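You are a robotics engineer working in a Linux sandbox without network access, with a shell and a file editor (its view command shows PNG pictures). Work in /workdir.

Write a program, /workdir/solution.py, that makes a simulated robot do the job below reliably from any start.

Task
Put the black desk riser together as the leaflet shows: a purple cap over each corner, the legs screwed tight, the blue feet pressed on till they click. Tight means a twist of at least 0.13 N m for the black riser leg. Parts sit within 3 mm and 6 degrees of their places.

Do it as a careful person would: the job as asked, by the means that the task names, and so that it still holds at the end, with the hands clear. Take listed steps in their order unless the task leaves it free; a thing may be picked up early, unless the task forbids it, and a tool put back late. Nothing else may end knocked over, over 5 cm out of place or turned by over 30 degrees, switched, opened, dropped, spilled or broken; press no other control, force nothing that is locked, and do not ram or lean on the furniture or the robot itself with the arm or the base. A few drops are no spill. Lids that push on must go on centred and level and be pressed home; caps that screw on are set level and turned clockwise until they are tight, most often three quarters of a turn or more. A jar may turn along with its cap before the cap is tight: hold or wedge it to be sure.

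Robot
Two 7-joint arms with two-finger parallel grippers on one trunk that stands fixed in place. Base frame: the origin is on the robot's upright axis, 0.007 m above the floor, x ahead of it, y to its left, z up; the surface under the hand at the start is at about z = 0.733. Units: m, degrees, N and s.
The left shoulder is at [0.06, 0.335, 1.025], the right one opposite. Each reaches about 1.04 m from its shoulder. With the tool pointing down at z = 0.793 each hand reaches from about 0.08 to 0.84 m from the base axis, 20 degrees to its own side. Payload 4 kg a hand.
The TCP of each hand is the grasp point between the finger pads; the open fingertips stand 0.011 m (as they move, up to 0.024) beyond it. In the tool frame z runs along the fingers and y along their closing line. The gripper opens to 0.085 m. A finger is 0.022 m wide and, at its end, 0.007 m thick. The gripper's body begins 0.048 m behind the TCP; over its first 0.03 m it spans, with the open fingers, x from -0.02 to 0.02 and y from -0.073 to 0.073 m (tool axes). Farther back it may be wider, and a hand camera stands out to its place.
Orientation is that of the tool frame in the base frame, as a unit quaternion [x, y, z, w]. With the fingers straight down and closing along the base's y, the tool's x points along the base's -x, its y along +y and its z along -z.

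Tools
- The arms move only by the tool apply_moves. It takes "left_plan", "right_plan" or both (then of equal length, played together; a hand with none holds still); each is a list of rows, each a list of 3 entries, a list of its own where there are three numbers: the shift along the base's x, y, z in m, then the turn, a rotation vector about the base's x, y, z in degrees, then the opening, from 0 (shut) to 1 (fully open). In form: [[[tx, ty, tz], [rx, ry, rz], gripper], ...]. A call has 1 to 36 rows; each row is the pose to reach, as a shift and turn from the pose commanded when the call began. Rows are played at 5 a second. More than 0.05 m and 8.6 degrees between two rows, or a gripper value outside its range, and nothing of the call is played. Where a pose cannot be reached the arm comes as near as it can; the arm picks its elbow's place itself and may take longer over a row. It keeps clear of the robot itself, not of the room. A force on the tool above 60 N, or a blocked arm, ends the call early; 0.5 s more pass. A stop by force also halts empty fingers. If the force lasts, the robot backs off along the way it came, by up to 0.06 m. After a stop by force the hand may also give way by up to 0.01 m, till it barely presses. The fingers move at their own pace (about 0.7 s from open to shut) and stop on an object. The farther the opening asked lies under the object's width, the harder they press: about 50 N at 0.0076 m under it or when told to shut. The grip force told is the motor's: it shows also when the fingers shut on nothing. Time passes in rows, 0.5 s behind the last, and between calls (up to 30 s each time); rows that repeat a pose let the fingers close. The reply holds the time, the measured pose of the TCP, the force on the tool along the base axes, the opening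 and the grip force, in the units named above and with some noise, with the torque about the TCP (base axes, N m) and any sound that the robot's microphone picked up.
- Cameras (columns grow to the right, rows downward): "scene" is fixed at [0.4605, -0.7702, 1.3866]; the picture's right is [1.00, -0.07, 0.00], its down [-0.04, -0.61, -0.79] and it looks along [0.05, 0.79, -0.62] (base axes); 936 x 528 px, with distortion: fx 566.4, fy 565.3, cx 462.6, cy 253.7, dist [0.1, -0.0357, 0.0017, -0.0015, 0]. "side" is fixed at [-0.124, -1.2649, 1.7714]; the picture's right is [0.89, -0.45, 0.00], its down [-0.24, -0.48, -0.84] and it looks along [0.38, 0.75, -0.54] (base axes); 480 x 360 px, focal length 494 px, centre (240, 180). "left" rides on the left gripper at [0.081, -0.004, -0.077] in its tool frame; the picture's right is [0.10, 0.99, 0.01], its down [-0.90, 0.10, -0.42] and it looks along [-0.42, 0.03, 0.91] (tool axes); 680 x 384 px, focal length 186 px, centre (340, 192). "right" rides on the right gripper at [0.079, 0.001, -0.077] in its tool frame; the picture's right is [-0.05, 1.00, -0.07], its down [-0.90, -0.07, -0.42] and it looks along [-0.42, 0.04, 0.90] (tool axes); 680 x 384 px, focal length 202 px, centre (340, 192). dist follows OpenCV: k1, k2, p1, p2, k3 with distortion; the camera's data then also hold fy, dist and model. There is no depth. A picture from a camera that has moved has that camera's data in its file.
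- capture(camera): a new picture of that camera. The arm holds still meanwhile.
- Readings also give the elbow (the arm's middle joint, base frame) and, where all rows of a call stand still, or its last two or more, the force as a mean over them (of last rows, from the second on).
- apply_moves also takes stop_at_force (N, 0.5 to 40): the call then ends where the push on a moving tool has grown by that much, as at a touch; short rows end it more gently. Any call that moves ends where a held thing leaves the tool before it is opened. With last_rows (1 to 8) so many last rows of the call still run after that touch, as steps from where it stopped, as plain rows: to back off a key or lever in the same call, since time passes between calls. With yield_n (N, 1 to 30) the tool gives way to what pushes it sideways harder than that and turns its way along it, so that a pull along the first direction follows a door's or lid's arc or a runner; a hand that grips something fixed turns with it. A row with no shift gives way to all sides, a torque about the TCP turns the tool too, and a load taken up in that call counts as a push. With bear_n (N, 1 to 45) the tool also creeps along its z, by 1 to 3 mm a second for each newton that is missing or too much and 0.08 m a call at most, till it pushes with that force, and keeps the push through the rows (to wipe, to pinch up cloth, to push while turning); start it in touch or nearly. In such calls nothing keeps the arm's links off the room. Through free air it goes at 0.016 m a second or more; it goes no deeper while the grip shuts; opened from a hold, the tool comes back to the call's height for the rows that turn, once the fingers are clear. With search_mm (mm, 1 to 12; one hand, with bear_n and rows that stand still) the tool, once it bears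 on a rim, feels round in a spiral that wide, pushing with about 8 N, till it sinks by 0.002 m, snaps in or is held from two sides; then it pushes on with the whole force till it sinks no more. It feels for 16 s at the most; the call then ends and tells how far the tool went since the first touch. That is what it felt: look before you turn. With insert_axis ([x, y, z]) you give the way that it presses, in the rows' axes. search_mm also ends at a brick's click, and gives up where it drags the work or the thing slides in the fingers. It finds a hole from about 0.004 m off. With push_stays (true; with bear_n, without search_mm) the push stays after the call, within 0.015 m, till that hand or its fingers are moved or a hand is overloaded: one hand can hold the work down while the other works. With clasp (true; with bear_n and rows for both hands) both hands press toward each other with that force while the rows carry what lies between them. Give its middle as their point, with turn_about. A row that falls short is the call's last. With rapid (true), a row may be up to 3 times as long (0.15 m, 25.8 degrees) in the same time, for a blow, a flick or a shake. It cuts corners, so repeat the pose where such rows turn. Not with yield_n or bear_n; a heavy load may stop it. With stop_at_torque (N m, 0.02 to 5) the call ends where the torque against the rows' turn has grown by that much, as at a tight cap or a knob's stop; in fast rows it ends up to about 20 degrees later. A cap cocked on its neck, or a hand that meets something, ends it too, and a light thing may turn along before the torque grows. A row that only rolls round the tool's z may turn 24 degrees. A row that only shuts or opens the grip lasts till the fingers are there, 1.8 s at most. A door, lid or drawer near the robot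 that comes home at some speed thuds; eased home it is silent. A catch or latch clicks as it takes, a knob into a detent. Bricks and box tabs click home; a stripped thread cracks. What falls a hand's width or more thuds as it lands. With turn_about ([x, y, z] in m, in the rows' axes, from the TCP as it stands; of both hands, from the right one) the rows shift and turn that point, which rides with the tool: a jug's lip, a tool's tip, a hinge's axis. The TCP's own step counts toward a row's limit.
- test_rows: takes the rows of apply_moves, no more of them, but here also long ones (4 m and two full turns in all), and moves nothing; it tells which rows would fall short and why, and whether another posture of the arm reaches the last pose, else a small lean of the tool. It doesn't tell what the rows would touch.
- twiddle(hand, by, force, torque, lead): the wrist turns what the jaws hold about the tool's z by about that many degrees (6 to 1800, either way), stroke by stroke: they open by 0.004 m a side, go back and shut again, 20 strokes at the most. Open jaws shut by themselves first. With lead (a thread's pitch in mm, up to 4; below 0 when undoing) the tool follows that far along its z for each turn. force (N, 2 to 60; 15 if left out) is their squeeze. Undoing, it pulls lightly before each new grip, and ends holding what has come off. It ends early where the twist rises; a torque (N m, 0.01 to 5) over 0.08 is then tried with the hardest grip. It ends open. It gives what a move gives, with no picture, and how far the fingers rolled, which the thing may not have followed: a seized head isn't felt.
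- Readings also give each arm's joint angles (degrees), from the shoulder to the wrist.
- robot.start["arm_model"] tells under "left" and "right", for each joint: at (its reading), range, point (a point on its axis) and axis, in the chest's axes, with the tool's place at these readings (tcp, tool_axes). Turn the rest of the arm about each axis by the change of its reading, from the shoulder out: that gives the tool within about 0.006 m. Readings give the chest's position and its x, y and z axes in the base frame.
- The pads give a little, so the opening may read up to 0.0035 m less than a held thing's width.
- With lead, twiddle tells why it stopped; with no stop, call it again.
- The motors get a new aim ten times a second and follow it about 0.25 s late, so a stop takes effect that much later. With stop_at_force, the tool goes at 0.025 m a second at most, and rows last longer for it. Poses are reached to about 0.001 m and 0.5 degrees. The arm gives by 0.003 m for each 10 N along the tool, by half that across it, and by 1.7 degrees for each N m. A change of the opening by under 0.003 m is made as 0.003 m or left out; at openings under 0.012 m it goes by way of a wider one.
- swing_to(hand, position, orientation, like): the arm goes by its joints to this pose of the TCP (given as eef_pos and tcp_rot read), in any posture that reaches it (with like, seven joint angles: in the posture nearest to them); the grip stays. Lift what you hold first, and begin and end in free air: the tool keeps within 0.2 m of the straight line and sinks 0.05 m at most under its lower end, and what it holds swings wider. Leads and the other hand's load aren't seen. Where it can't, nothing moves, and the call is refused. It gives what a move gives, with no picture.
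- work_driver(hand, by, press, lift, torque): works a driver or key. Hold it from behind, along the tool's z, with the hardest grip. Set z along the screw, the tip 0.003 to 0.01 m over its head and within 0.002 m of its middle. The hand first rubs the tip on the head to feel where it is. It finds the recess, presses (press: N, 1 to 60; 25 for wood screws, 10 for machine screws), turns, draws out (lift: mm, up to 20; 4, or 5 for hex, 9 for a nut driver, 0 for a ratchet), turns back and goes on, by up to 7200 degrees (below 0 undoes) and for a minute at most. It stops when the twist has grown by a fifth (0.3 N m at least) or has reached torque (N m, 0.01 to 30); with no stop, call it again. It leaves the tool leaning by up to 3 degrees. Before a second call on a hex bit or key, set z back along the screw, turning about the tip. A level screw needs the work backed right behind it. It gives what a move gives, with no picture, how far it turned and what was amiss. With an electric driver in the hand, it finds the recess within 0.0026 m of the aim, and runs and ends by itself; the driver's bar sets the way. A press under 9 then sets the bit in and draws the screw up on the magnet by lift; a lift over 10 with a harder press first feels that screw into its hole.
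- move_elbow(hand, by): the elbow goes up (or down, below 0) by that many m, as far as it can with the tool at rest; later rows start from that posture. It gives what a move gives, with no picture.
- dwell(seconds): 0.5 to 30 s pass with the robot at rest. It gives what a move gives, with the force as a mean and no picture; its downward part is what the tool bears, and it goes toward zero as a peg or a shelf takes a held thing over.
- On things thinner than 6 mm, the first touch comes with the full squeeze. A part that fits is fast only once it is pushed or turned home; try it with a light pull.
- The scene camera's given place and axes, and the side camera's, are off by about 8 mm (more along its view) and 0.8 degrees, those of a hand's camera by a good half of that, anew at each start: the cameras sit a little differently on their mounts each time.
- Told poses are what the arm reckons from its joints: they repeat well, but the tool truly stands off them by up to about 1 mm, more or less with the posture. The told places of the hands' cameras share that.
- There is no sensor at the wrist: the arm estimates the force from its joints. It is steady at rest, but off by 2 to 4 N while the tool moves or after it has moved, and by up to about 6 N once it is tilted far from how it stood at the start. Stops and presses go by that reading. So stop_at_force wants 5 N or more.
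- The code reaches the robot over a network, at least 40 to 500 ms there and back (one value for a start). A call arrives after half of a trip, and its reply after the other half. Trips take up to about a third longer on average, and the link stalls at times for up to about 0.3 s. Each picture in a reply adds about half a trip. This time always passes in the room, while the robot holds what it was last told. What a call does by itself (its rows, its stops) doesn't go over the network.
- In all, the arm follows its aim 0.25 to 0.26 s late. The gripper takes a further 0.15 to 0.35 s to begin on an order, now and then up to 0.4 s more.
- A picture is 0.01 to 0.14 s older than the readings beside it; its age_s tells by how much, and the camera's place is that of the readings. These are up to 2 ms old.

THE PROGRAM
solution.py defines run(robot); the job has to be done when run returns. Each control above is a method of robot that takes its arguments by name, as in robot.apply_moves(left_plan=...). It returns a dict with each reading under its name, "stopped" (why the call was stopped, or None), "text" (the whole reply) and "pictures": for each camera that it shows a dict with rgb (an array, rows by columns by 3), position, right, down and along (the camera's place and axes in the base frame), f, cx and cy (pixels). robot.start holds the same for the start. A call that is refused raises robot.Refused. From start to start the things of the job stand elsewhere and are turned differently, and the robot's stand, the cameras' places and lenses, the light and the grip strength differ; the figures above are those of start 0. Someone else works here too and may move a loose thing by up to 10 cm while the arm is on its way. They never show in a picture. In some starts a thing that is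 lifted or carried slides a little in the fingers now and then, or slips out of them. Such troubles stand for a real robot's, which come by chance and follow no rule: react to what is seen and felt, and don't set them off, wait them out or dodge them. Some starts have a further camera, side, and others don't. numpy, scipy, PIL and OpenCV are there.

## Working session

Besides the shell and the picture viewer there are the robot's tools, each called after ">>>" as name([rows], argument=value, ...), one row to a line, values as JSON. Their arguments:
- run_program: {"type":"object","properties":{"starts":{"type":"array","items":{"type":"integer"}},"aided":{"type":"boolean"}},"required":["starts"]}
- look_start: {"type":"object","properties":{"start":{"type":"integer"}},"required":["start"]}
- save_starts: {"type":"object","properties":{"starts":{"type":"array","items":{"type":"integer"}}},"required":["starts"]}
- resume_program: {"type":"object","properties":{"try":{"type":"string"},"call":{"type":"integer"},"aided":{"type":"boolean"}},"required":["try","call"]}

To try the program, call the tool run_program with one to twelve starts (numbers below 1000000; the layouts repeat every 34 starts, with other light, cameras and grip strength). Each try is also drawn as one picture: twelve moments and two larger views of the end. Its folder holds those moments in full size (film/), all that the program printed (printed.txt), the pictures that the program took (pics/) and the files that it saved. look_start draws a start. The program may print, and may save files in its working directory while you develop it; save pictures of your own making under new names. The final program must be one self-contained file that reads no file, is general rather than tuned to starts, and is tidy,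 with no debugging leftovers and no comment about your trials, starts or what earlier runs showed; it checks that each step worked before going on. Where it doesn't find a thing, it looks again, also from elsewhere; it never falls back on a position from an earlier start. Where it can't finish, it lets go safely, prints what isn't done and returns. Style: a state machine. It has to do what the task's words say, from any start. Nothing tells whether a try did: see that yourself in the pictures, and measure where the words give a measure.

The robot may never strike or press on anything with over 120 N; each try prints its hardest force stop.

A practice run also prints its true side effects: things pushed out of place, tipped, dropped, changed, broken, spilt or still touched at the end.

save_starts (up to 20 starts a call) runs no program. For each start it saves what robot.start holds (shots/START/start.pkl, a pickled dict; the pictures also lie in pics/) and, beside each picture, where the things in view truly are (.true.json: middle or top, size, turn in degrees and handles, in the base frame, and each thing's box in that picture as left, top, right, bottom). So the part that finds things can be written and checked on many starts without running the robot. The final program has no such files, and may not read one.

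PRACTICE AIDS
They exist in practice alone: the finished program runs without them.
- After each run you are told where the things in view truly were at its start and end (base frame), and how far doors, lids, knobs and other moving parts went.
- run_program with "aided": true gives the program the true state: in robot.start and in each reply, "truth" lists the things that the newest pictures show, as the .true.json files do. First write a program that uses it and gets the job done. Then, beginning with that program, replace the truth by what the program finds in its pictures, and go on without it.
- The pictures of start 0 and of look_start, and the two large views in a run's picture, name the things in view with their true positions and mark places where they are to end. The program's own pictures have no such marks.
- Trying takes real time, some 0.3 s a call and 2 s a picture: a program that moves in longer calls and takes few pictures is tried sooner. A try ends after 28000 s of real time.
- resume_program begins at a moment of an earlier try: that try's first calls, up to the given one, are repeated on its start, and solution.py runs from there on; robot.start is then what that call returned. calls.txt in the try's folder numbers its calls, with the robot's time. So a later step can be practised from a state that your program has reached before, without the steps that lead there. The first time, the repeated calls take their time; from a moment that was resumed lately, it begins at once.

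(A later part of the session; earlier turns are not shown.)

View /tmp/leaf.png

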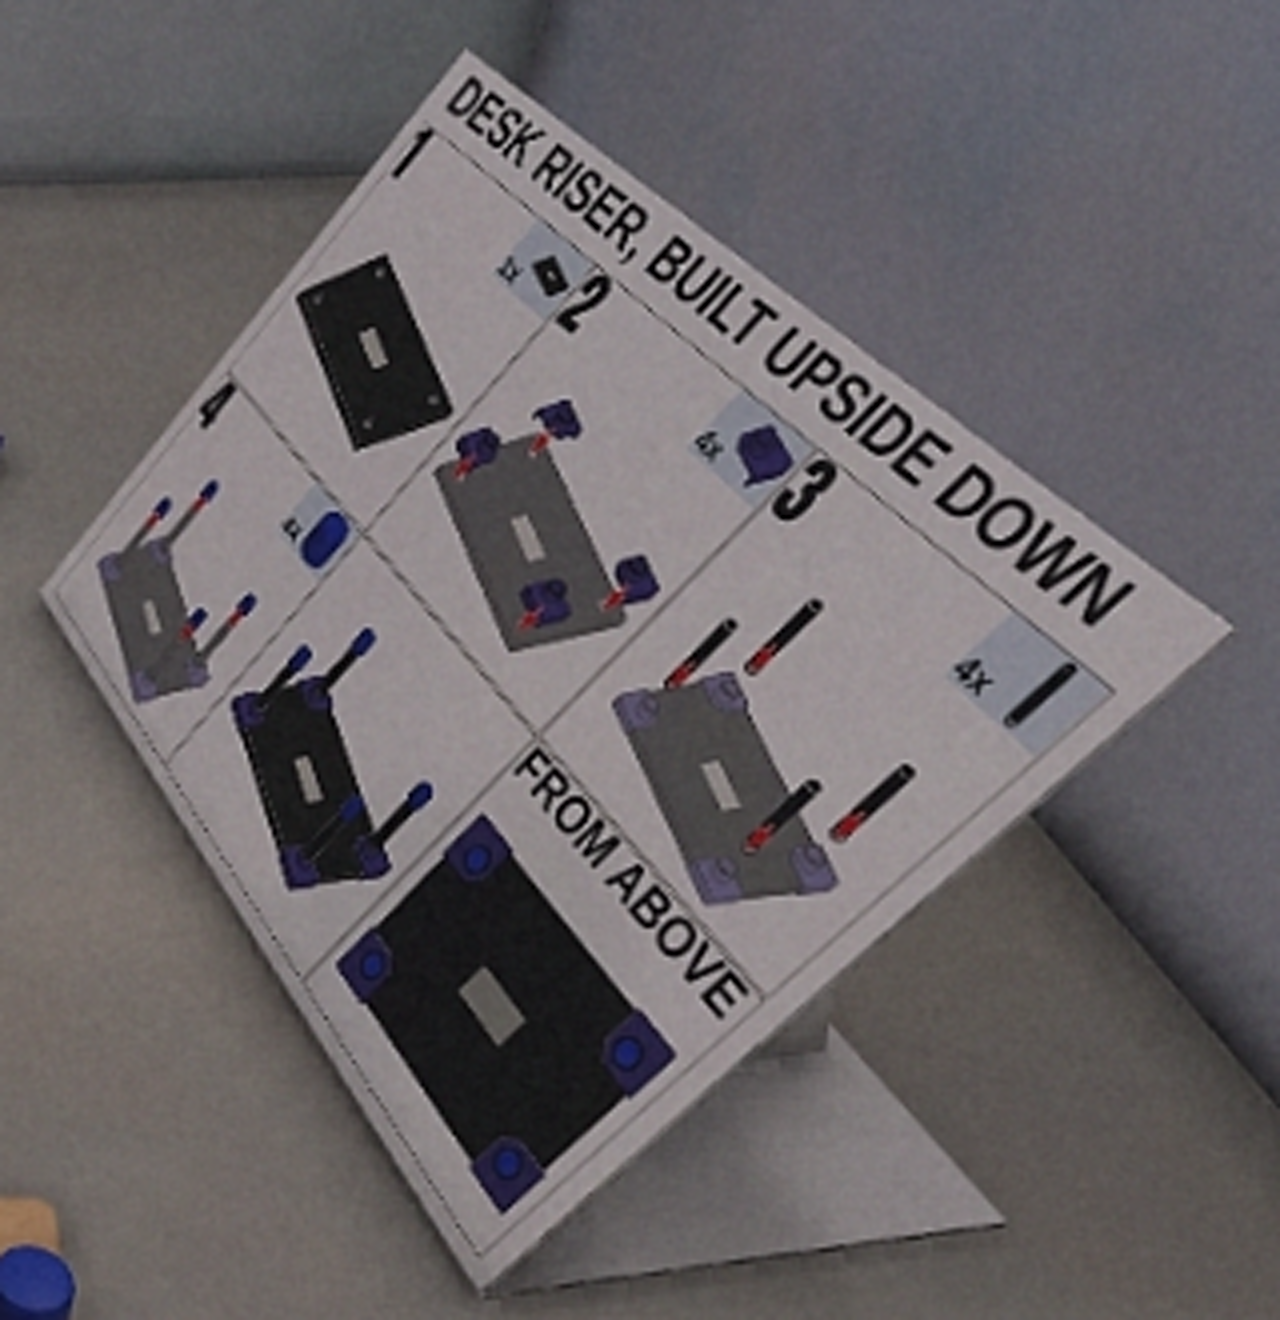

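View /tmp/parts.png

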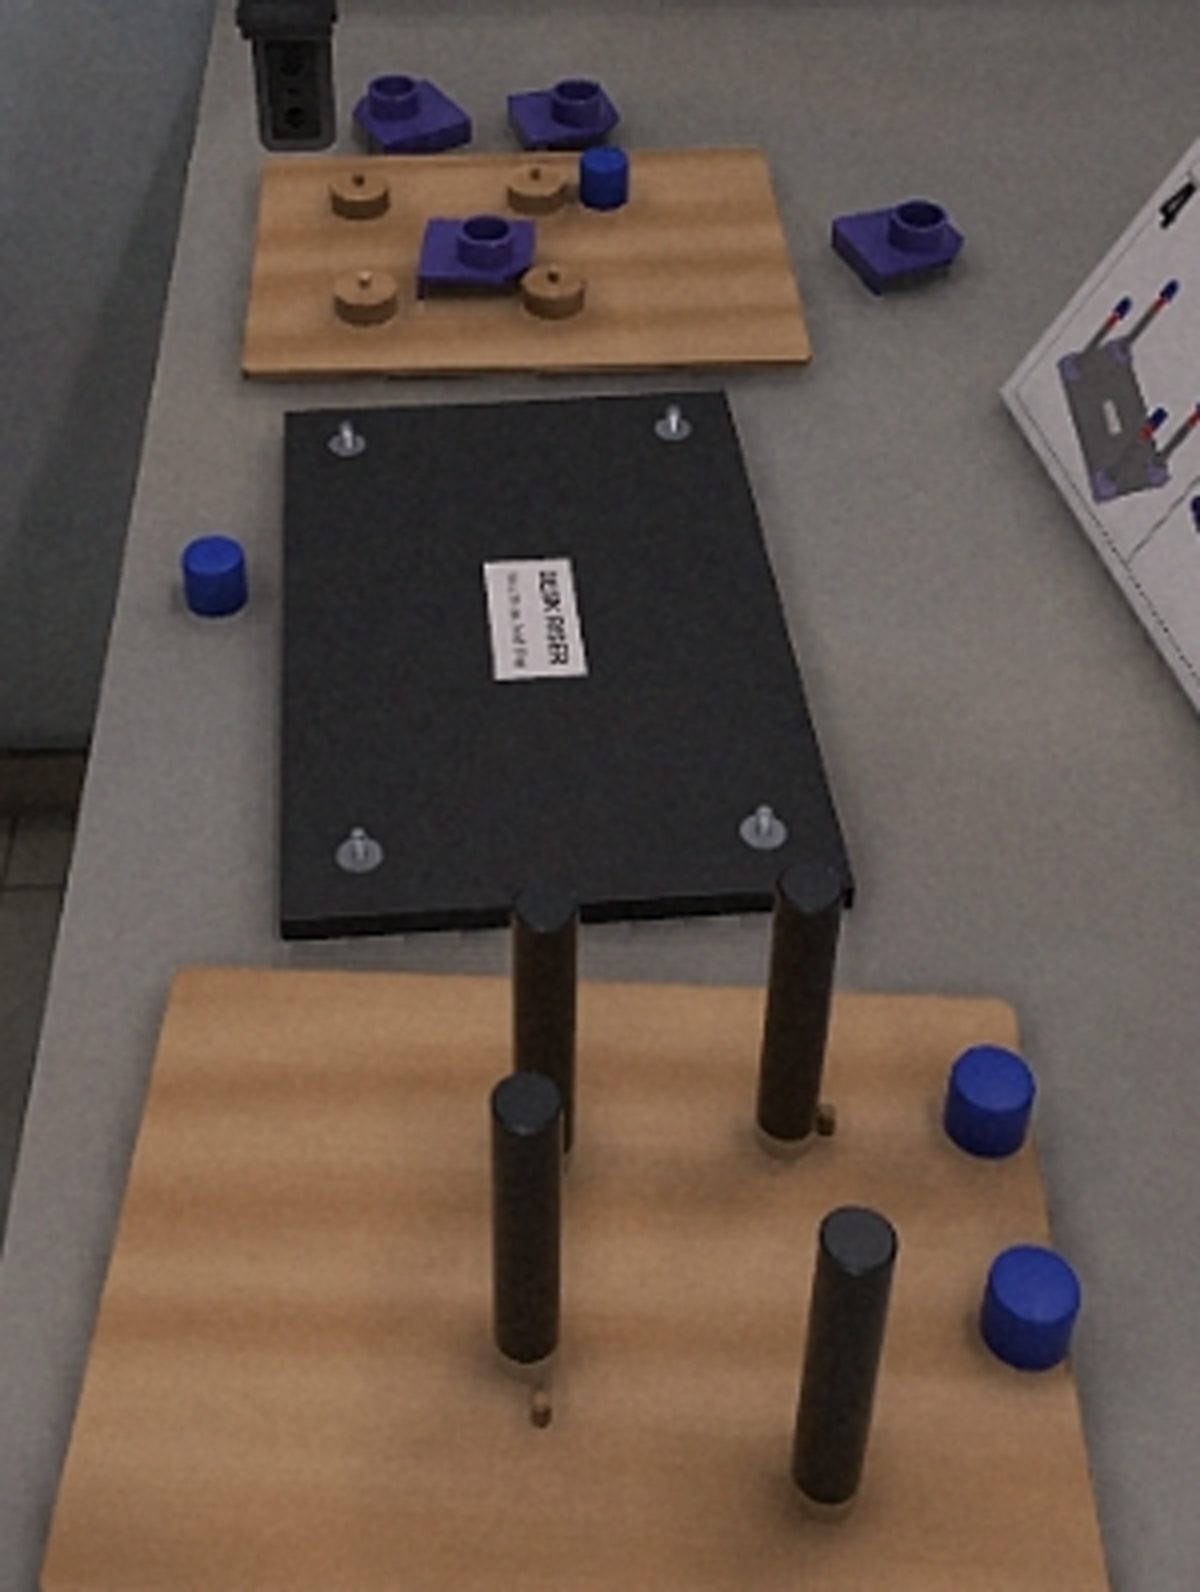

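View /tmp/m0.png

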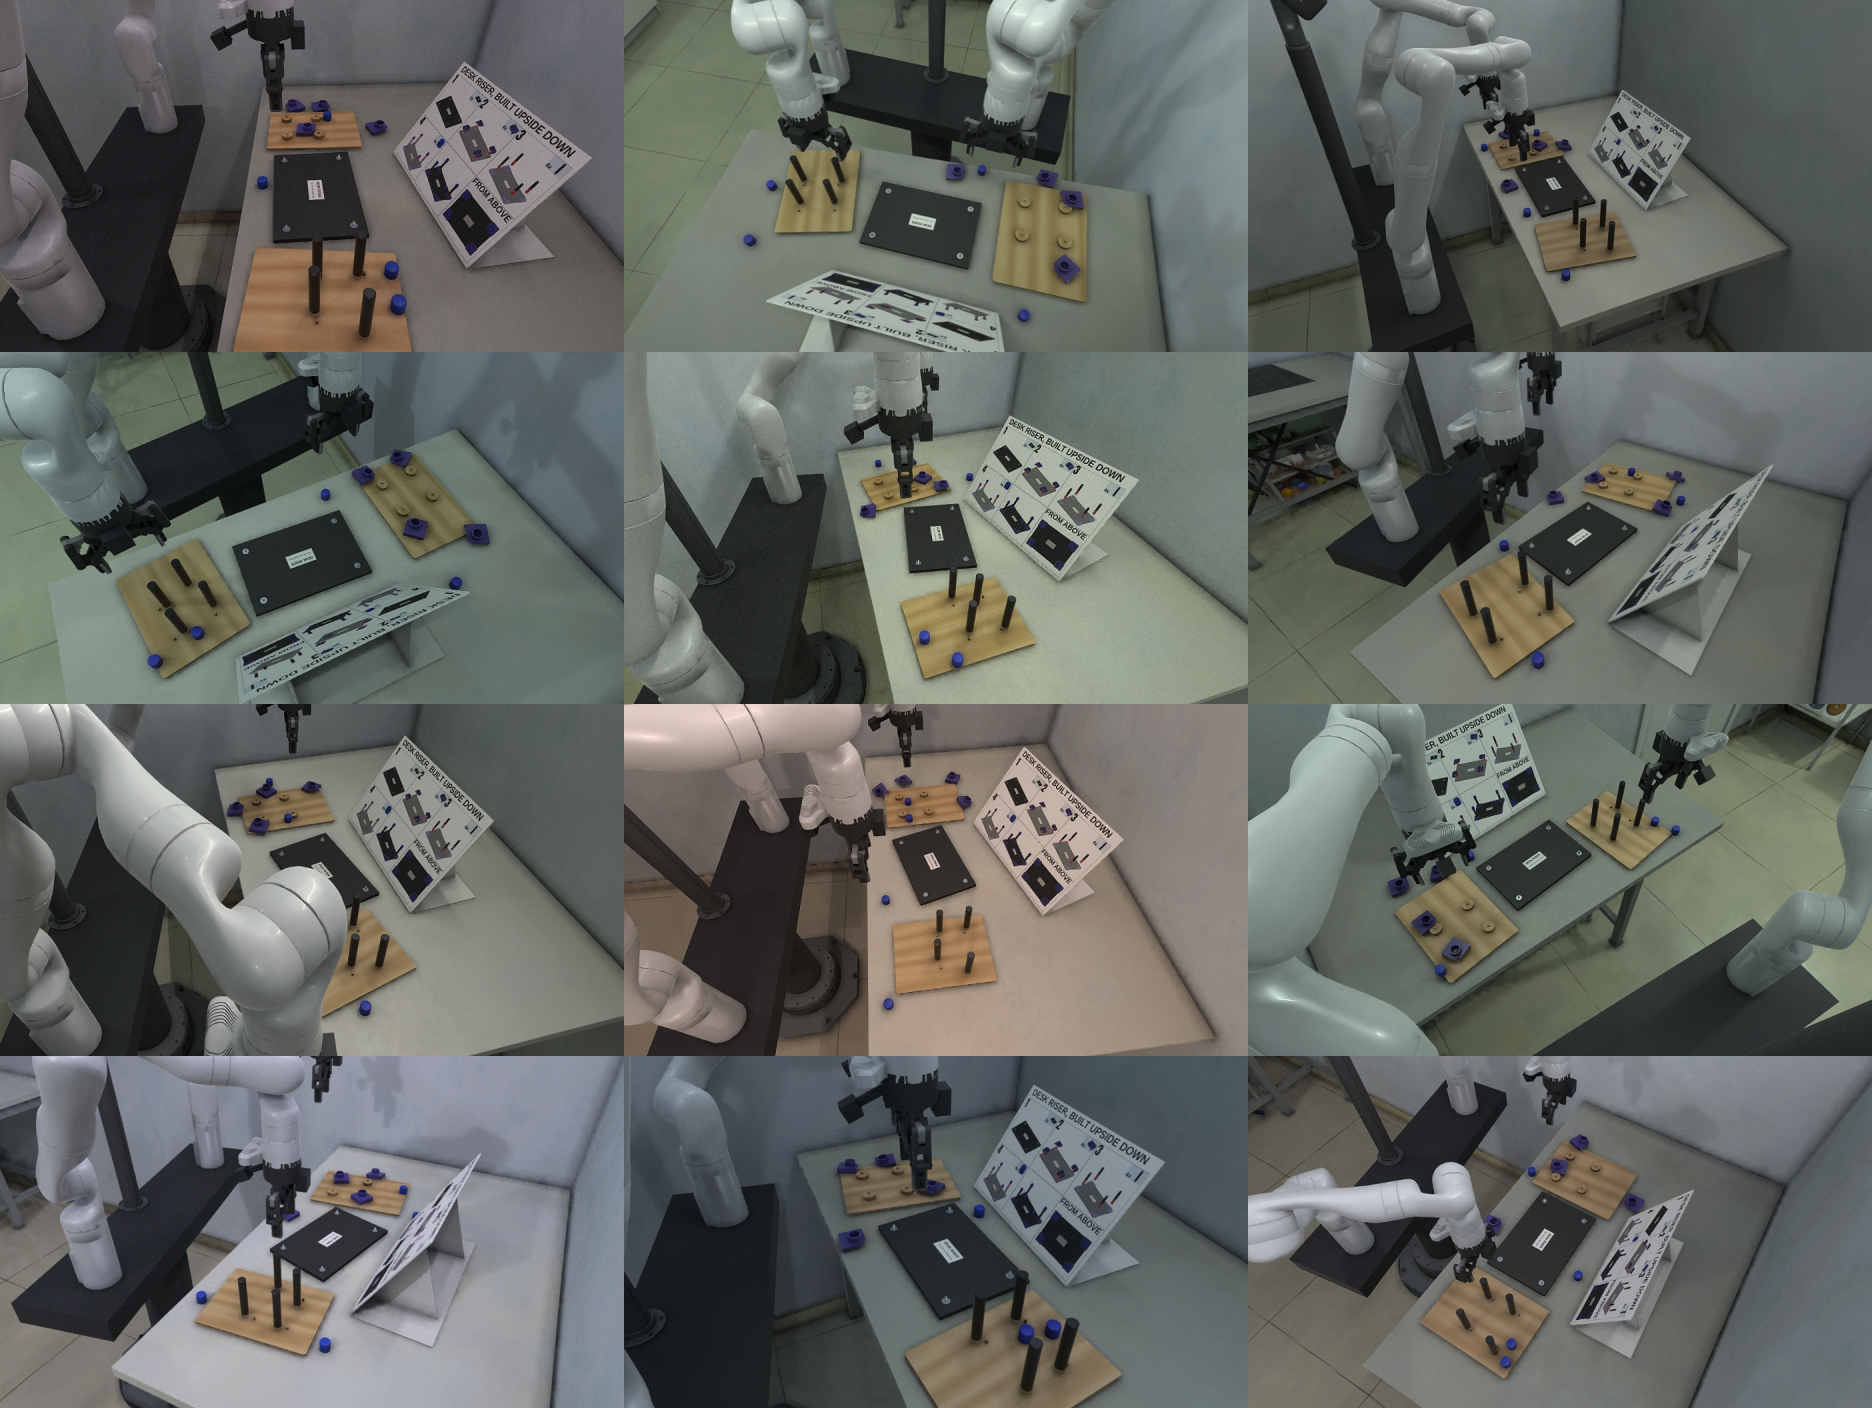

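View /tmp/m1.png

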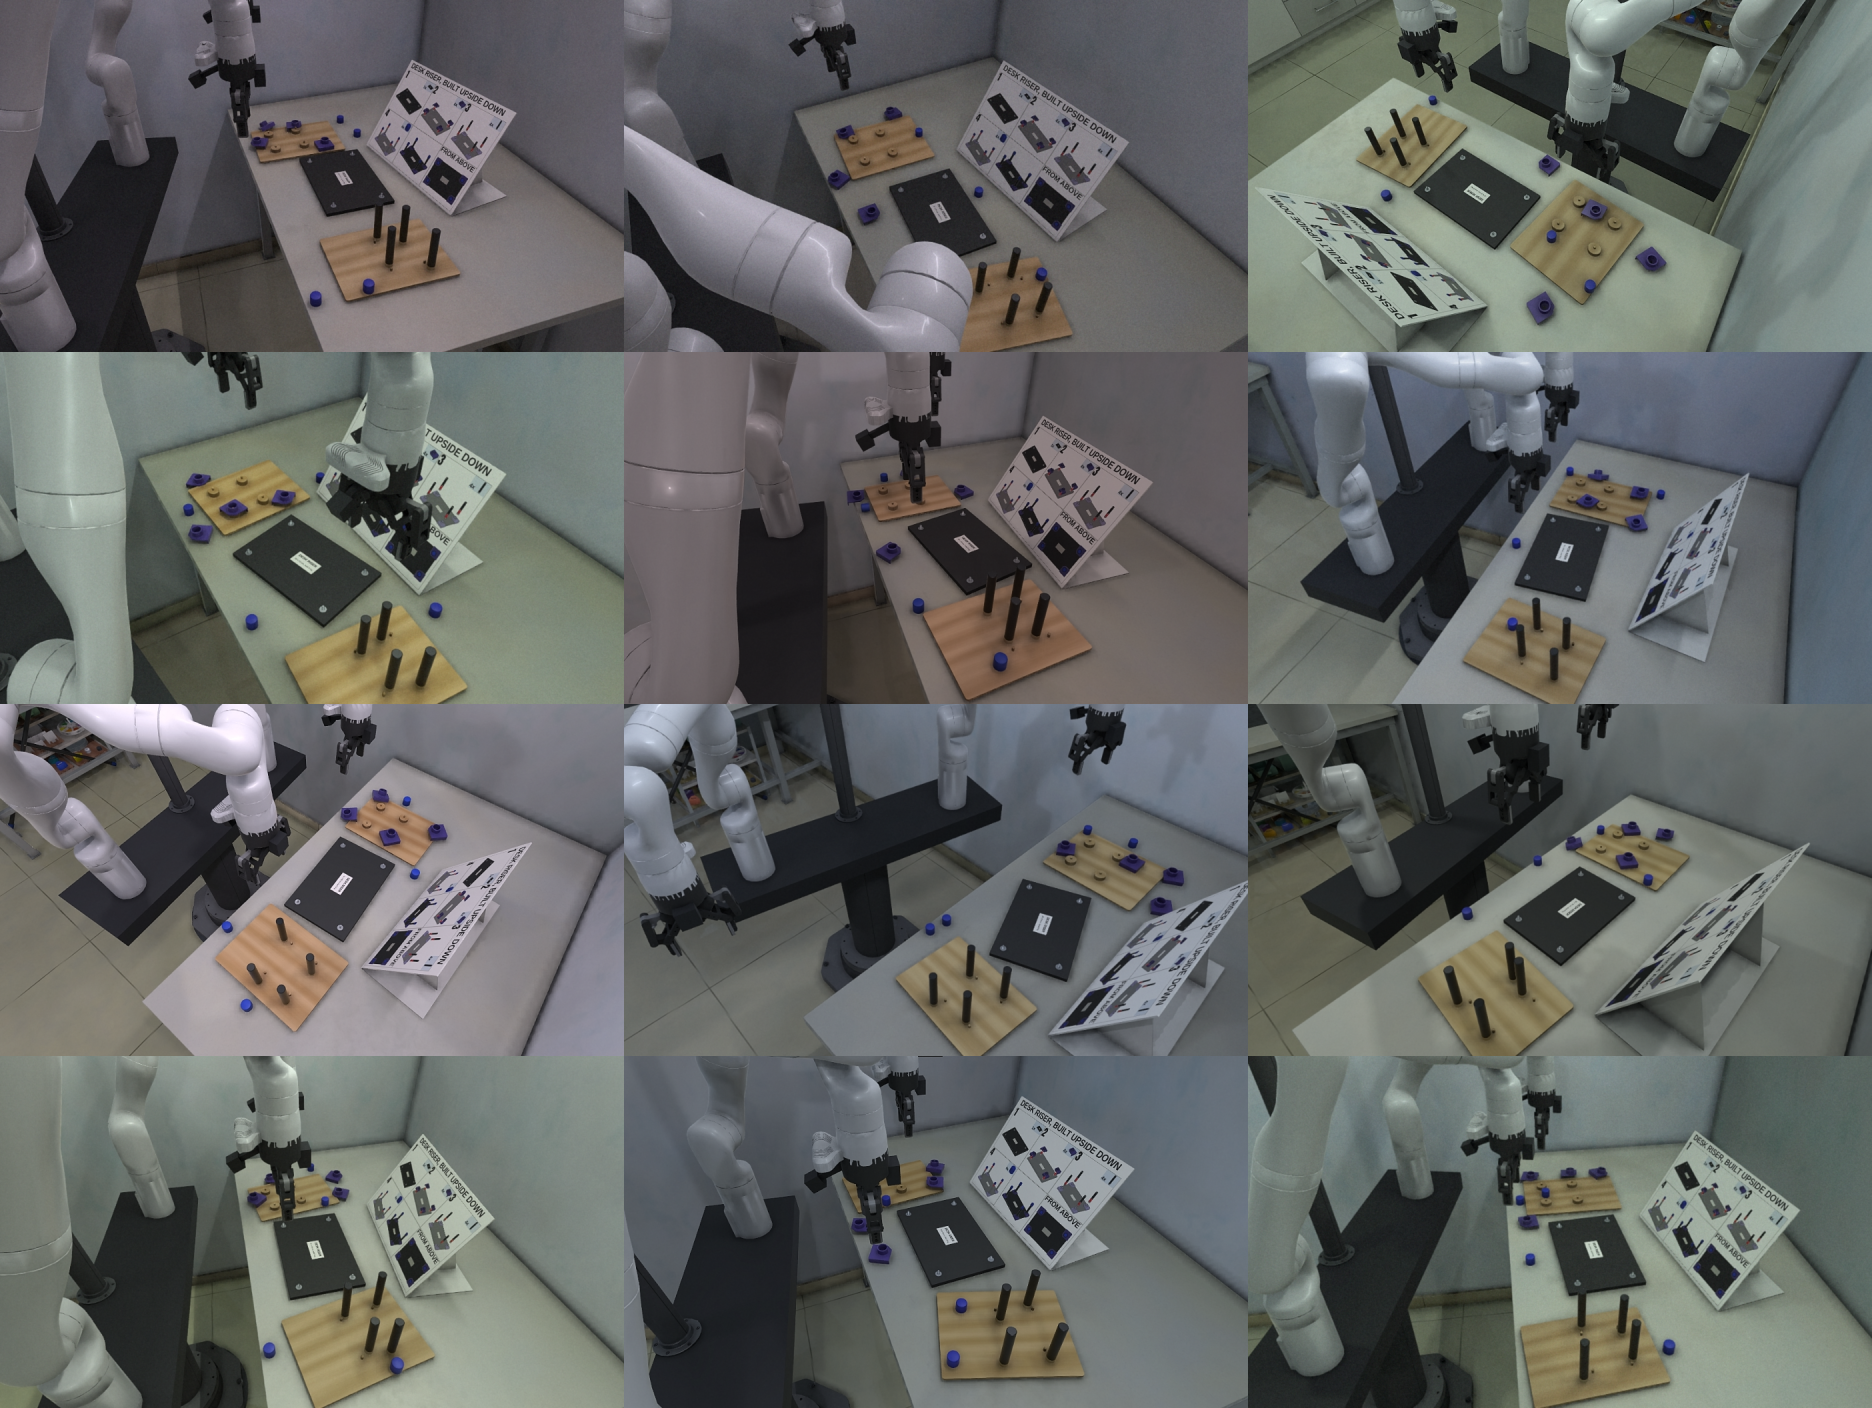

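```bash
cd /workdir && mkdir -p dev && cat > dev/truth.py <<'E'
import json,pickle
def things(s):
    T={}
    for c in ['scene','left','right','side']:
        try: t=json.load(open(f'/workdir/shots/{s}/pics/000_{c}.true.json'))
        except: continue
        for o in t['things']:
            T[(o['name'],tuple(o['centre']))]=o
    return [o for k,o in sorted(T.items())]
def start(s): return pickle.load(open(f'/workdir/shots/{s}/start.pkl','rb'))
E
cat > /tmp/a.py <<'E'
import sys; sys.path.insert(0,'/workdir/dev')
from truth import *
import numpy as np, cv2
from collections import Counter
ims=[]
for s in range(34):
    T=things(s)
    top=[o for o in T if o['name']=='black riser top'][0]
    print(s, sorted(Counter(o['name'] for o in T).values()), top['centre'],top['size'],top['yaw'],'captilt',[o['tilt'] for o in T if 'purple' in o['name']],'foot',[o['tilt'] for o in T if 'foot' in o['name']],'leg',[o['tilt'] for o in T if 'riser leg' in o['name']])
    im=np.full((300,480,3),255,np.uint8)
    P=lambda x,y:(int(240-y*300),int(330-x*300))
    for o in sorted(T,key=lambda o:-o['size'][0]):
        c=np.array(o['centre'][:2]);a=np.radians(o['yaw']);u=np.array([np.cos(a),np.sin(a)]);v=np.array([-u[1],u[0]])
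        pts=np.array([P(*(c+i*u*o['size'][0]/2+j*v*o['size'][1]/2)) for i,j in[(1,1),(1,-1),(-1,-1),(-1,1)]])
        col={'purple corner cap':(160,0,120),'blue foot':(255,0,0),'black riser leg':(0,0,0),'black riser top':(80,80,80),'riser leaflet':(0,200,0)}.get(o['name'],(120,180,220))
        cv2.fillPoly(im,[pts],col)
    cv2.putText(im,str(s),(5,20),0,.7,(0,0,0),2); cv2.rectangle(im,(0,0),(479,299),(0,0,0));cv2.line(im,(240,0),(240,300),(0,0,255))
    ims.append(im)
ims+= [ims[0]*0]*2
cv2.imwrite('/tmp/lay.png',cv2.resize(np.vstack([np.hstack(ims[i*4:i*4+4]) for i in range(9)]),None,fx=.75,fy=.75,interpolation=cv2.INTER_AREA))
print(Counter(o['name'] for s in range(34) for o in things(s)))
E
python3 /tmp/a.py
```

```text
0 [1, 1, 1, 4, 4, 4] [0.522, -0.028, 0.745] [0.323, 0.215, 0.025] -90.0 captilt [0, 0, 0, 0] foot [0, 0, 0, 0] leg [0, 0, 0, 0]
1 [1, 1, 1, 1, 4, 4, 4] [0.516, 0.134, 0.757] [0.292, 0.194, 0.022] -87.0 captilt [12, 0, 2, 0] foot [0, 0, 0, 0] leg [0, 0, 0, 0]
2 [1, 1, 1, 4, 4, 4] [0.619, -0.001, 0.759] [0.314, 0.209, 0.024] -93.0 captilt [0, 0, 0, 13] foot [0, 0, 0, 0] leg [0, 0, 0, 0]
3 [1, 1, 1, 1, 4, 4, 4] [0.52, -0.062, 0.759] [0.302, 0.201, 0.023] -102.0 captilt [10, 14, 0, 10] foot [0, 0, 0, 0] leg [0, 0, 0, 0]
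4 [1, 1, 1, 1, 4, 4, 4] [0.543, 0.079, 0.742] [0.278, 0.186, 0.021] -90.0 captilt [22, 0, 0, 0] foot [0, 0, 0, 0] leg [0, 0, 0, 0]
5 [1, 1, 1, 1, 4, 4, 4] [0.565, -0.172, 0.749] [0.297, 0.198, 0.023] -113.0 captilt [0, 12, 10, 24] foot [0, 0, 0, 0] leg [0, 0, 0, 0]
6 [1, 1, 1, 4, 4, 4] [0.607, 0.108, 0.75] [0.287, 0.191, 0.022] -67.0 captilt [10, 2, 0, 0] foot [0, 0, 0, 0] leg [0, 0, 0, 0]
7 [1, 1, 1, 4, 4, 4] [0.594, 0.094, 0.753] [0.278, 0.185, 0.021] -74.0 captilt [30, 0, 0, 15] foot [0, 0, 0, 0] leg [0, 0, 0, 0]
8 [1, 1, 1, 4, 4, 4] [0.625, -0.054, 0.75] [0.289, 0.193, 0.022] -78.0 captilt [0, 2, 22, 0] foot [0, 0, 0, 0] leg [0, 0, 0, 0]
9 [1, 1, 1, 1, 4, 4, 4] [0.583, -0.034, 0.749] [0.288, 0.192, 0.022] -117.0 captilt [0, 0, 0, 14] foot [0, 0, 0, 0] leg [0, 0, 0, 0]
10 [1, 1, 1, 1, 4, 4, 4] [0.554, 0.056, 0.752] [0.321, 0.214, 0.025] -77.0 captilt [0, 13, 10, 0] foot [0, 0, 0, 0] leg [0, 0, 0, 0]
11 [1, 1, 1, 1, 4, 4, 4] [0.587, -0.089, 0.747] [0.319, 0.213, 0.024] -97.0 captilt [0, 0, 9, 0] foot [0, 0, 0, 0] leg [0, 0, 0, 0]
12 [1, 1, 4, 4, 4] [0.699, 0.154, 0.741] [0.291, 0.194, 0.022] -78.0 captilt [0, 30, 4, 0] foot [0, 0, 0, 0] leg [0, 0, 0, 0]
13 [1, 1, 4, 4, 4] [0.629, -0.063, 0.757] [0.283, 0.189, 0.022] -95.0 captilt [0, 0, 10, 10] foot [0, 0, 0, 0] leg [0, 0, 0, 0]
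14 [1, 1, 1, 1, 4, 4, 4] [0.567, -0.069, 0.756] [0.286, 0.191, 0.022] -91.0 captilt [0, 0, 0, 0] foot [0, 0, 0, 0] leg [0, 0, 0, 0]
15 [1, 1, 1, 1, 4, 4, 4] [0.547, -0.164, 0.743] [0.291, 0.194, 0.022] -85.0 captilt [0, 0, 0, 0] foot [0, 0, 0, 0] leg [0, 0, 0, 0]
16 [1, 1, 1, 1, 4, 4, 4] [0.54, 0.129, 0.758] [0.303, 0.202, 0.023] -73.0 captilt [12, 0, 0, 0] foot [88, 0, 0, 0] leg [0, 0, 0, 0]
17 [1, 1, 1, 4, 4, 4] [0.545, -0.1, 0.748] [0.303, 0.202, 0.023] -85.0 captilt [30, 0, 0, 13] foot [0, 0, 0, 0] leg [0, 0, 0, 0]
18 [1, 1, 1, 4, 4, 4] [0.597, 0.02, 0.742] [0.312, 0.208, 0.024] -91.0 captilt [9, 21, 0, 0] foot [0, 0, 0, 0] leg [0, 0, 0, 0]
19 [1, 1, 4, 4, 4] [0.647, 0.234, 0.753] [0.28, 0.187, 0.021] -54.0 captilt [0, 0, 0, 0] foot [0, 0, 0, 0] leg [0, 0, 0, 0]
20 [1, 1, 1, 1, 4, 4, 4] [0.539, -0.161, 0.747] [0.284, 0.189, 0.022] -103.0 captilt [22, 0, 0, 0] foot [0, 0, 0, 0] leg [0, 0, 0, 0]
21 [1, 1, 1, 4, 4, 4] [0.543, 0.031, 0.744] [0.325, 0.217, 0.025] -89.0 captilt [0, 10, 0, 0] foot [0, 0, 0, 0] leg [0, 0, 0, 0]
22 [1, 1, 1, 1, 4, 4, 4] [0.577, 0.163, 0.758] [0.301, 0.2, 0.023] -83.0 captilt [0, 0, 0, 11] foot [0, 0, 0, 0] leg [0, 0, 0, 0]
23 [1, 1, 1, 4, 4, 4] [0.637, 0.055, 0.754] [0.306, 0.204, 0.023] -74.0 captilt [0, 0, 10, 10] foot [0, 0, 0, 0] leg [0, 0, 0, 0]
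24 [1, 1, 1, 4, 4, 4] [0.663, -0.028, 0.754] [0.285, 0.19, 0.022] -109.0 captilt [0, 0, 0, 0] foot [0, 0, 0, 0] leg [0, 0, 0, 0]
25 [1, 1, 1, 4, 4, 4] [0.607, 0.067, 0.754] [0.305, 0.203, 0.023] -83.0 captilt [12, 0, 2, 0] foot [0, 0, 0, 0] leg [0, 0, 0, 0]
26 [1, 1, 1, 4, 4, 4] [0.696, 0.07, 0.748] [0.31, 0.206, 0.024] -91.0 captilt [10, 0, 1, 9] foot [0, 0, 0, 0] leg [0, 0, 0, 0]
27 [1, 1, 1, 4, 4, 4] [0.513, 0.148, 0.744] [0.32, 0.213, 0.025] -81.0 captilt [15, 11, 0, 10] foot [0, 0, 0, 0] leg [0, 0, 0, 0]
28 [1, 1, 4, 4, 4] [0.635, 0.075, 0.753] [0.313, 0.209, 0.024] -82.0 captilt [0, 29, 9, 9] foot [0, 0, 0, 90] leg [0, 0, 0, 0]
29 [1, 1, 1, 4, 4, 4] [0.683, -0.039, 0.757] [0.314, 0.209, 0.024] -82.0 captilt [0, 0, 0, 21] foot [0, 0, 0, 0] leg [0, 0, 0, 0]
30 [1, 1, 1, 4, 4, 4] [0.598, 0.0, 0.749] [0.321, 0.214, 0.025] -93.0 captilt [0, 0, 0, 0] foot [0, 0, 0, 0] leg [0, 0, 0, 0]
31 [1, 1, 1, 4, 4, 4] [0.547, 0.128, 0.743] [0.297, 0.198, 0.023] -78.0 captilt [23, 1, 0, 9] foot [0, 90, 0, 0] leg [0, 0, 0, 0]
32 [1, 1, 1, 4, 4, 4] [0.617, -0.147, 0.745] [0.296, 0.198, 0.023] -94.0 captilt [10, 0, 0, 15] foot [0, 0, 0, 88] leg [0, 0, 0, 0]
33 [1, 1, 1, 4, 4, 4] [0.555, 0.204, 0.743] [0.32, 0.213, 0.024] -66.0 captilt [0, 0, 29, 25] foot [0, 0, 0, 0] leg [0, 0, 0, 0]
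Counter({'black riser leg': 136, 'blue foot': 136, 'purple corner cap': 136, 'black riser top': 34, 'corner cap board': 34, 'leg board': 29, 'riser leaflet': 13})
```

View /tmp/lay.png

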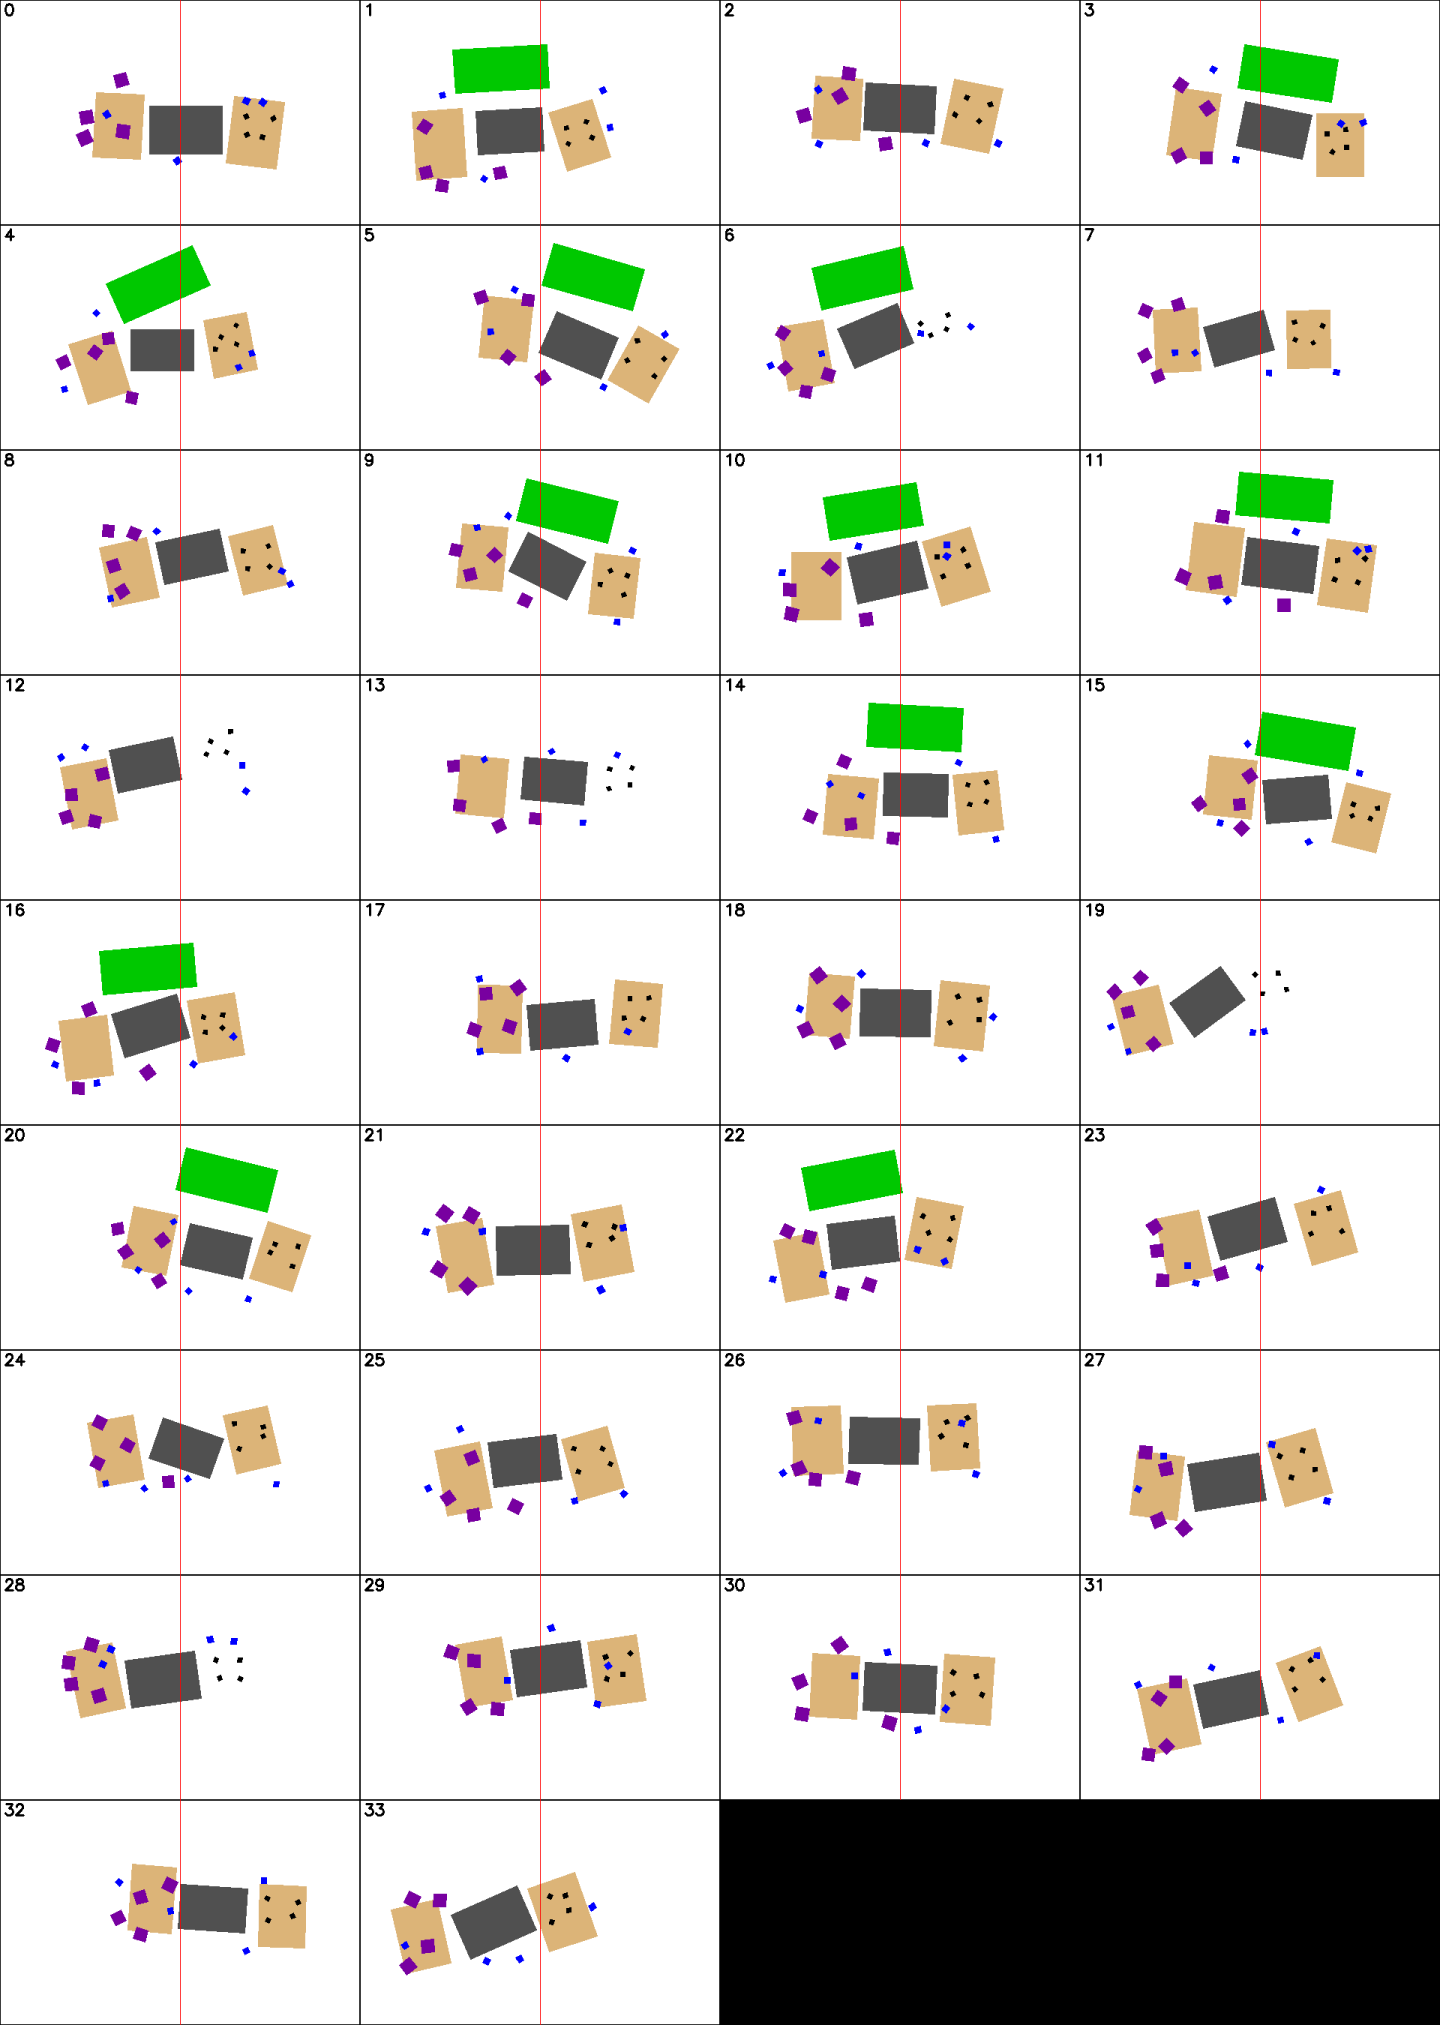

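```bash
cd /workdir && cat > dev/base.py <<'E'
import numpy as np, pickle, time, os
from scipy.spatial.transform import Rotation as Rot
DOWN=np.diag([-1.,1,-1])
def Rz(a): return Rot.from_euler('z',a,degrees=True).as_matrix()
def Rv(v): return Rot.from_rotvec(v,degrees=True).as_matrix()
class X:
    def __init__(s,robot):
        s.r=robot; s.last=robot.start; s.log=[]
        s.p={h:np.array(s.last[h+'_eef_pos']) for h in('left','right')}
        s.R={h:Rot.from_quat(s.last[h+'_tcp_rot']).as_matrix() for h in('left','right')}
        s.g={h:min(1,s.last[h+'_width']/.085) if s.last[h+'_grip_force']<3 else 0 for h in('left','right')}
    def sync(s,h):
        s.p[h]=np.array(s.last[h+'_eef_pos']); s.R[h]=Rot.from_quat(s.last[h+'_tcp_rot']).as_matrix()
    def show(s,h,tag=''):
        r=s.last
        known=('t:','left_','right_','chest')
        print(tag,'t',r['t'],r[h+'_eef_pos'],r[h+'_tcp_rot'],'F',r[h+'_ft_force'],'T',r[h+'_torque'],'w',r[h+'_width'],r[h+'_grip_force'],'|',r['stopped'],'|',[l for l in r['text'].split('\n') if not l.startswith(known)])
    def go(s,h,p=None,R=None,g=None,step=.04,rs=8,hold=0,**kw):
        p=s.p[h] if p is None else np.array(p,float); R=s.R[h] if R is None else R
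        if g is not None: s.g[h]=g
        d=p-s.p[h]; rv=Rot.from_matrix(R@s.R[h].T).as_rotvec(degrees=True)
        n=int(max(1,np.ceil(np.linalg.norm(d)/step),np.ceil(np.linalg.norm(rv)/rs)))
        rows=[[(d*k/n).tolist(),(rv*k/n).tolist(),float(s.g[h])] for k in list(range(1,n+1))+[n]*hold]
        s.last=s.r.apply_moves(**{h+'_plan':rows},**kw)
        s.p[h]=p; s.R[h]=R
        if s.last['stopped'] or 'bear_n' in kw: s.sync(h)
        return s.last
    def cap(s,c,tag=''):
        r=s.r.capture(camera=c); r['tag']=tag; s.log.append(r); return r
    def save(s,n='log.pkl'): pickle.dump(s.log,open(n,'wb'))
E
cat dev/base.py - > solution.py <<'E'
def run(robot):
    x=X(robot)
    print(os.getcwd(), [k for k in robot.start])
    T=robot.start['truth']; print(type(T), str(T)[:300])
    t=time.time()
    r=x.go('right',[.42,-.3,1.05],DOWN); print(time.time()-t); print(r['text']); print(list(r), list(r['pictures']))
    t=time.time()
    r=x.cap('right'); print(time.time()-t); print(r['text']); print(list(r), list(r['pictures']))
    c=np.array([.516,.253,.76])
    for yaw in [0,60,120,0,-60,-120]:
        x.go('left',c+[0,0,.06],Rz(yaw)@DOWN); x.show('left'); print(x.last['left_joint angles']); x.cap('left','cap')
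    x.go('left',c+[0,0,.1],DOWN)
    x.go('left',[.44,.11,.80],DOWN); x.cap('left','stud')
    x.go('left',[.384,.012,.80],DOWN); x.cap('left','foot')
    x.go('right',[.49,-.367,.91],DOWN); x.cap('right','leg')
    x.save()
E
```

```text
(no output)
```

>>> run_program(starts=[0], aided=true)

```text
start 0: the program ran to its end; ended at 29 s after 21 calls; force stops 0; side effects: none; picture: runs/003_start0/film.png
truly, at the start (base frame, m): black riser top middle [0.522, -0.028, 0.745], turned -90.0 degrees; purple corner cap middle [0.578, 0.415, 0.748], turned 101.0 degrees; purple corner cap middle [0.744, 0.261, 0.748], turned 105.0 degrees; purple corner cap middle [0.486, 0.424, 0.748], turned -65.0 degrees; purple corner cap middle [0.516, 0.253, 0.757], turned 82.0 degrees; black riser leg middle [0.583, -0.295, 0.804], turned -61.0 degrees; blue foot middle [0.591, 0.325, 0.755], turned -149.0 degrees; black riser leg middle [0.573, -0.416, 0.804], turned 123.0 degrees; blue foot middle [0.384, 0.012, 0.746], turned 126.0 degrees; black riser leg middle [0.502, -0.297, 0.804], turned 28.0 degrees; blue foot middle [0.651, -0.295, 0.755], turned -114.0 degrees; black riser leg middle [0.49, -0.367, 0.804], turned -6.0 degrees; blue foot middle [0.645, -0.369, 0.755], turned 55.0 degrees; corner cap board middle [0.54, 0.273, 0.748], turned -93.0 degrees; leg board middle [0.51, -0.336, 0.743], turned -97.0 degrees
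truly, at the end (base frame, m): black riser top middle [0.522, -0.028, 0.745], turned -90.0 degrees; purple corner cap middle [0.578, 0.415, 0.748], turned 101.0 degrees; purple corner cap middle [0.744, 0.261, 0.748], turned 105.0 degrees; purple corner cap middle [0.486, 0.424, 0.748], turned -65.0 degrees; purple corner cap middle [0.516, 0.253, 0.757], turned 82.0 degrees; black riser leg middle [0.583, -0.295, 0.804], turned -61.0 degrees; blue foot middle [0.591, 0.325, 0.755], turned -149.0 degrees; black riser leg middle [0.573, -0.416, 0.804], turned 123.0 degrees; blue foot middle [0.364, -0.039, 0.746], turned 126.0 degrees; black riser leg middle [0.502, -0.297, 0.804], turned 28.0 degrees; blue foot middle [0.651, -0.295, 0.755], turned -114.0 degrees; black riser leg middle [0.49, -0.367, 0.804], turned -6.0 degrees; blue foot middle [0.645, -0.369, 0.755], turned 55.0 degrees; leg board middle [0.51, -0.336, 0.743], turned -97.0 degrees; corner cap board middle [0.54, 0.273, 0.748], turned -93.0 degrees
 1.05]
right_tcp_rot: [0.001, 1.0, 0.001, 0.001]
right_ft_force: [0.7, 1.0, -0.4]
right_torque: [-0.2, 0.19, 0.02]
right_width: 0.0851
right_grip_force: 0.0
right_joint angles: [-24.8, 10.3, -34.8, 96.4, 6.0, 75.1, 168.9]
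right_elbow: [0.122, -0.366, 1.4389]
right joints allow a turn about the tool's z of: [350.0, -10.0]
chest position: [-0.0002, 0.0001, 1.0248]
chest axes: [[1.0, -0.0001, 0.0], [0.0001, 1.0, 0.0], [0.0, 0.0, 1.0]]
['stopped', 'text', 't', 'left_eef_pos', 'left_tcp_rot', 'left_ft_force', 'left_torque', 'left_width', 'left_grip_force', 'left_joint angles', 'left_elbow', 'right_eef_pos', 'right_tcp_rot', 'right_ft_force', 'right_torque', 'right_width', 'right_grip_force', 'right_joint angles', 'right_elbow', "right joints allow a turn about the tool's z of", 'chest position', 'chest axes', 'truth', 'pictures'] []
0.4883391857147217
taken
['stopped', 'text', 'taken', 'truth', 'pictures', 'tag'] ['right']
 t 4.5 [0.5157, 0.2529, 0.8202] [-0.001, 1.0, -0.002, 0.0] F [-1.5, 1.1, 0.0] T [-0.18, -0.26, 0.04] w 0.0851 0.0 | None | ["left joints allow a turn about the tool's z of: [60.0, -360.0]"]
[-6.9, 39.6, -24.9, 100.5, 22.1, 44.7, 151.0]
 t 7.3 [0.5161, 0.2519, 0.8201] [-0.5, 0.866, 0.0, 0.0] F [-2.1, 0.9, 0.1] T [-0.15, -0.29, -0.06] w 0.0851 0.0 | None | ["left joints allow a turn about the tool's z of: [120.0, -340.0]"]
[4.1, 37.1, -8.2, 100.8, 7.3, 42.5, 104.0]
 t 9.9 [0.5157, 0.2526, 0.8205] [0.866, -0.499, -0.002, -0.001] F [-0.9, 0.6, -0.3] T [0.03, -0.17, -0.07] w 0.0851 0.0 | None | ["left joints allow a turn about the tool's z of: [180.0, -280.0]"]
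[15.6, 36.7, 9.0, 101.3, -7.7, 42.8, 57.2]
 t 14.0 [0.516, 0.2522, 0.8201] [0.0, 1.0, 0.002, -0.001] F [-2.3, 1.6, -0.5] T [-0.16, -0.31, -0.1] w 0.0851 0.1 | None | ["left joints allow a turn about the tool's z of: [60.0, -360.0]"]
[-6.5, 39.7, -24.8, 100.2, 22.4, 45.2, 150.7]
 t 16.7 [0.5164, 0.2538, 0.8198] [0.499, 0.866, -0.001, 0.0] F [-2.7, -0.9, 0.9] T [0.07, -0.34, 0.02] w 0.0851 0.0 | None | ["left joints allow a turn about the tool's z of: [0.0, -360.0]"]
[-30.2, 66.9, -79.6, 99.4, 68.2, 76.7, 175.4]
 t 18.6 [0.516, 0.2528, 0.8204] [0.559, 0.829, 0.0, 0.0] F [-1.6, 1.0, -0.7] T [-0.17, -0.14, -0.16] w 0.0851 0.0 | None | ['left hand out of reach, approached as far as the arm can: row 2 (row 2: joint 7 at its end (1 is at the shoulder); short by 0.0 m and 7.0 degrees)', "left joints allow a turn about the tool's z of: [0.0, -350.0]"]
[-26.6, 92.7, -110.9, 99.7, 89.2, 111.0, 175.2]
```

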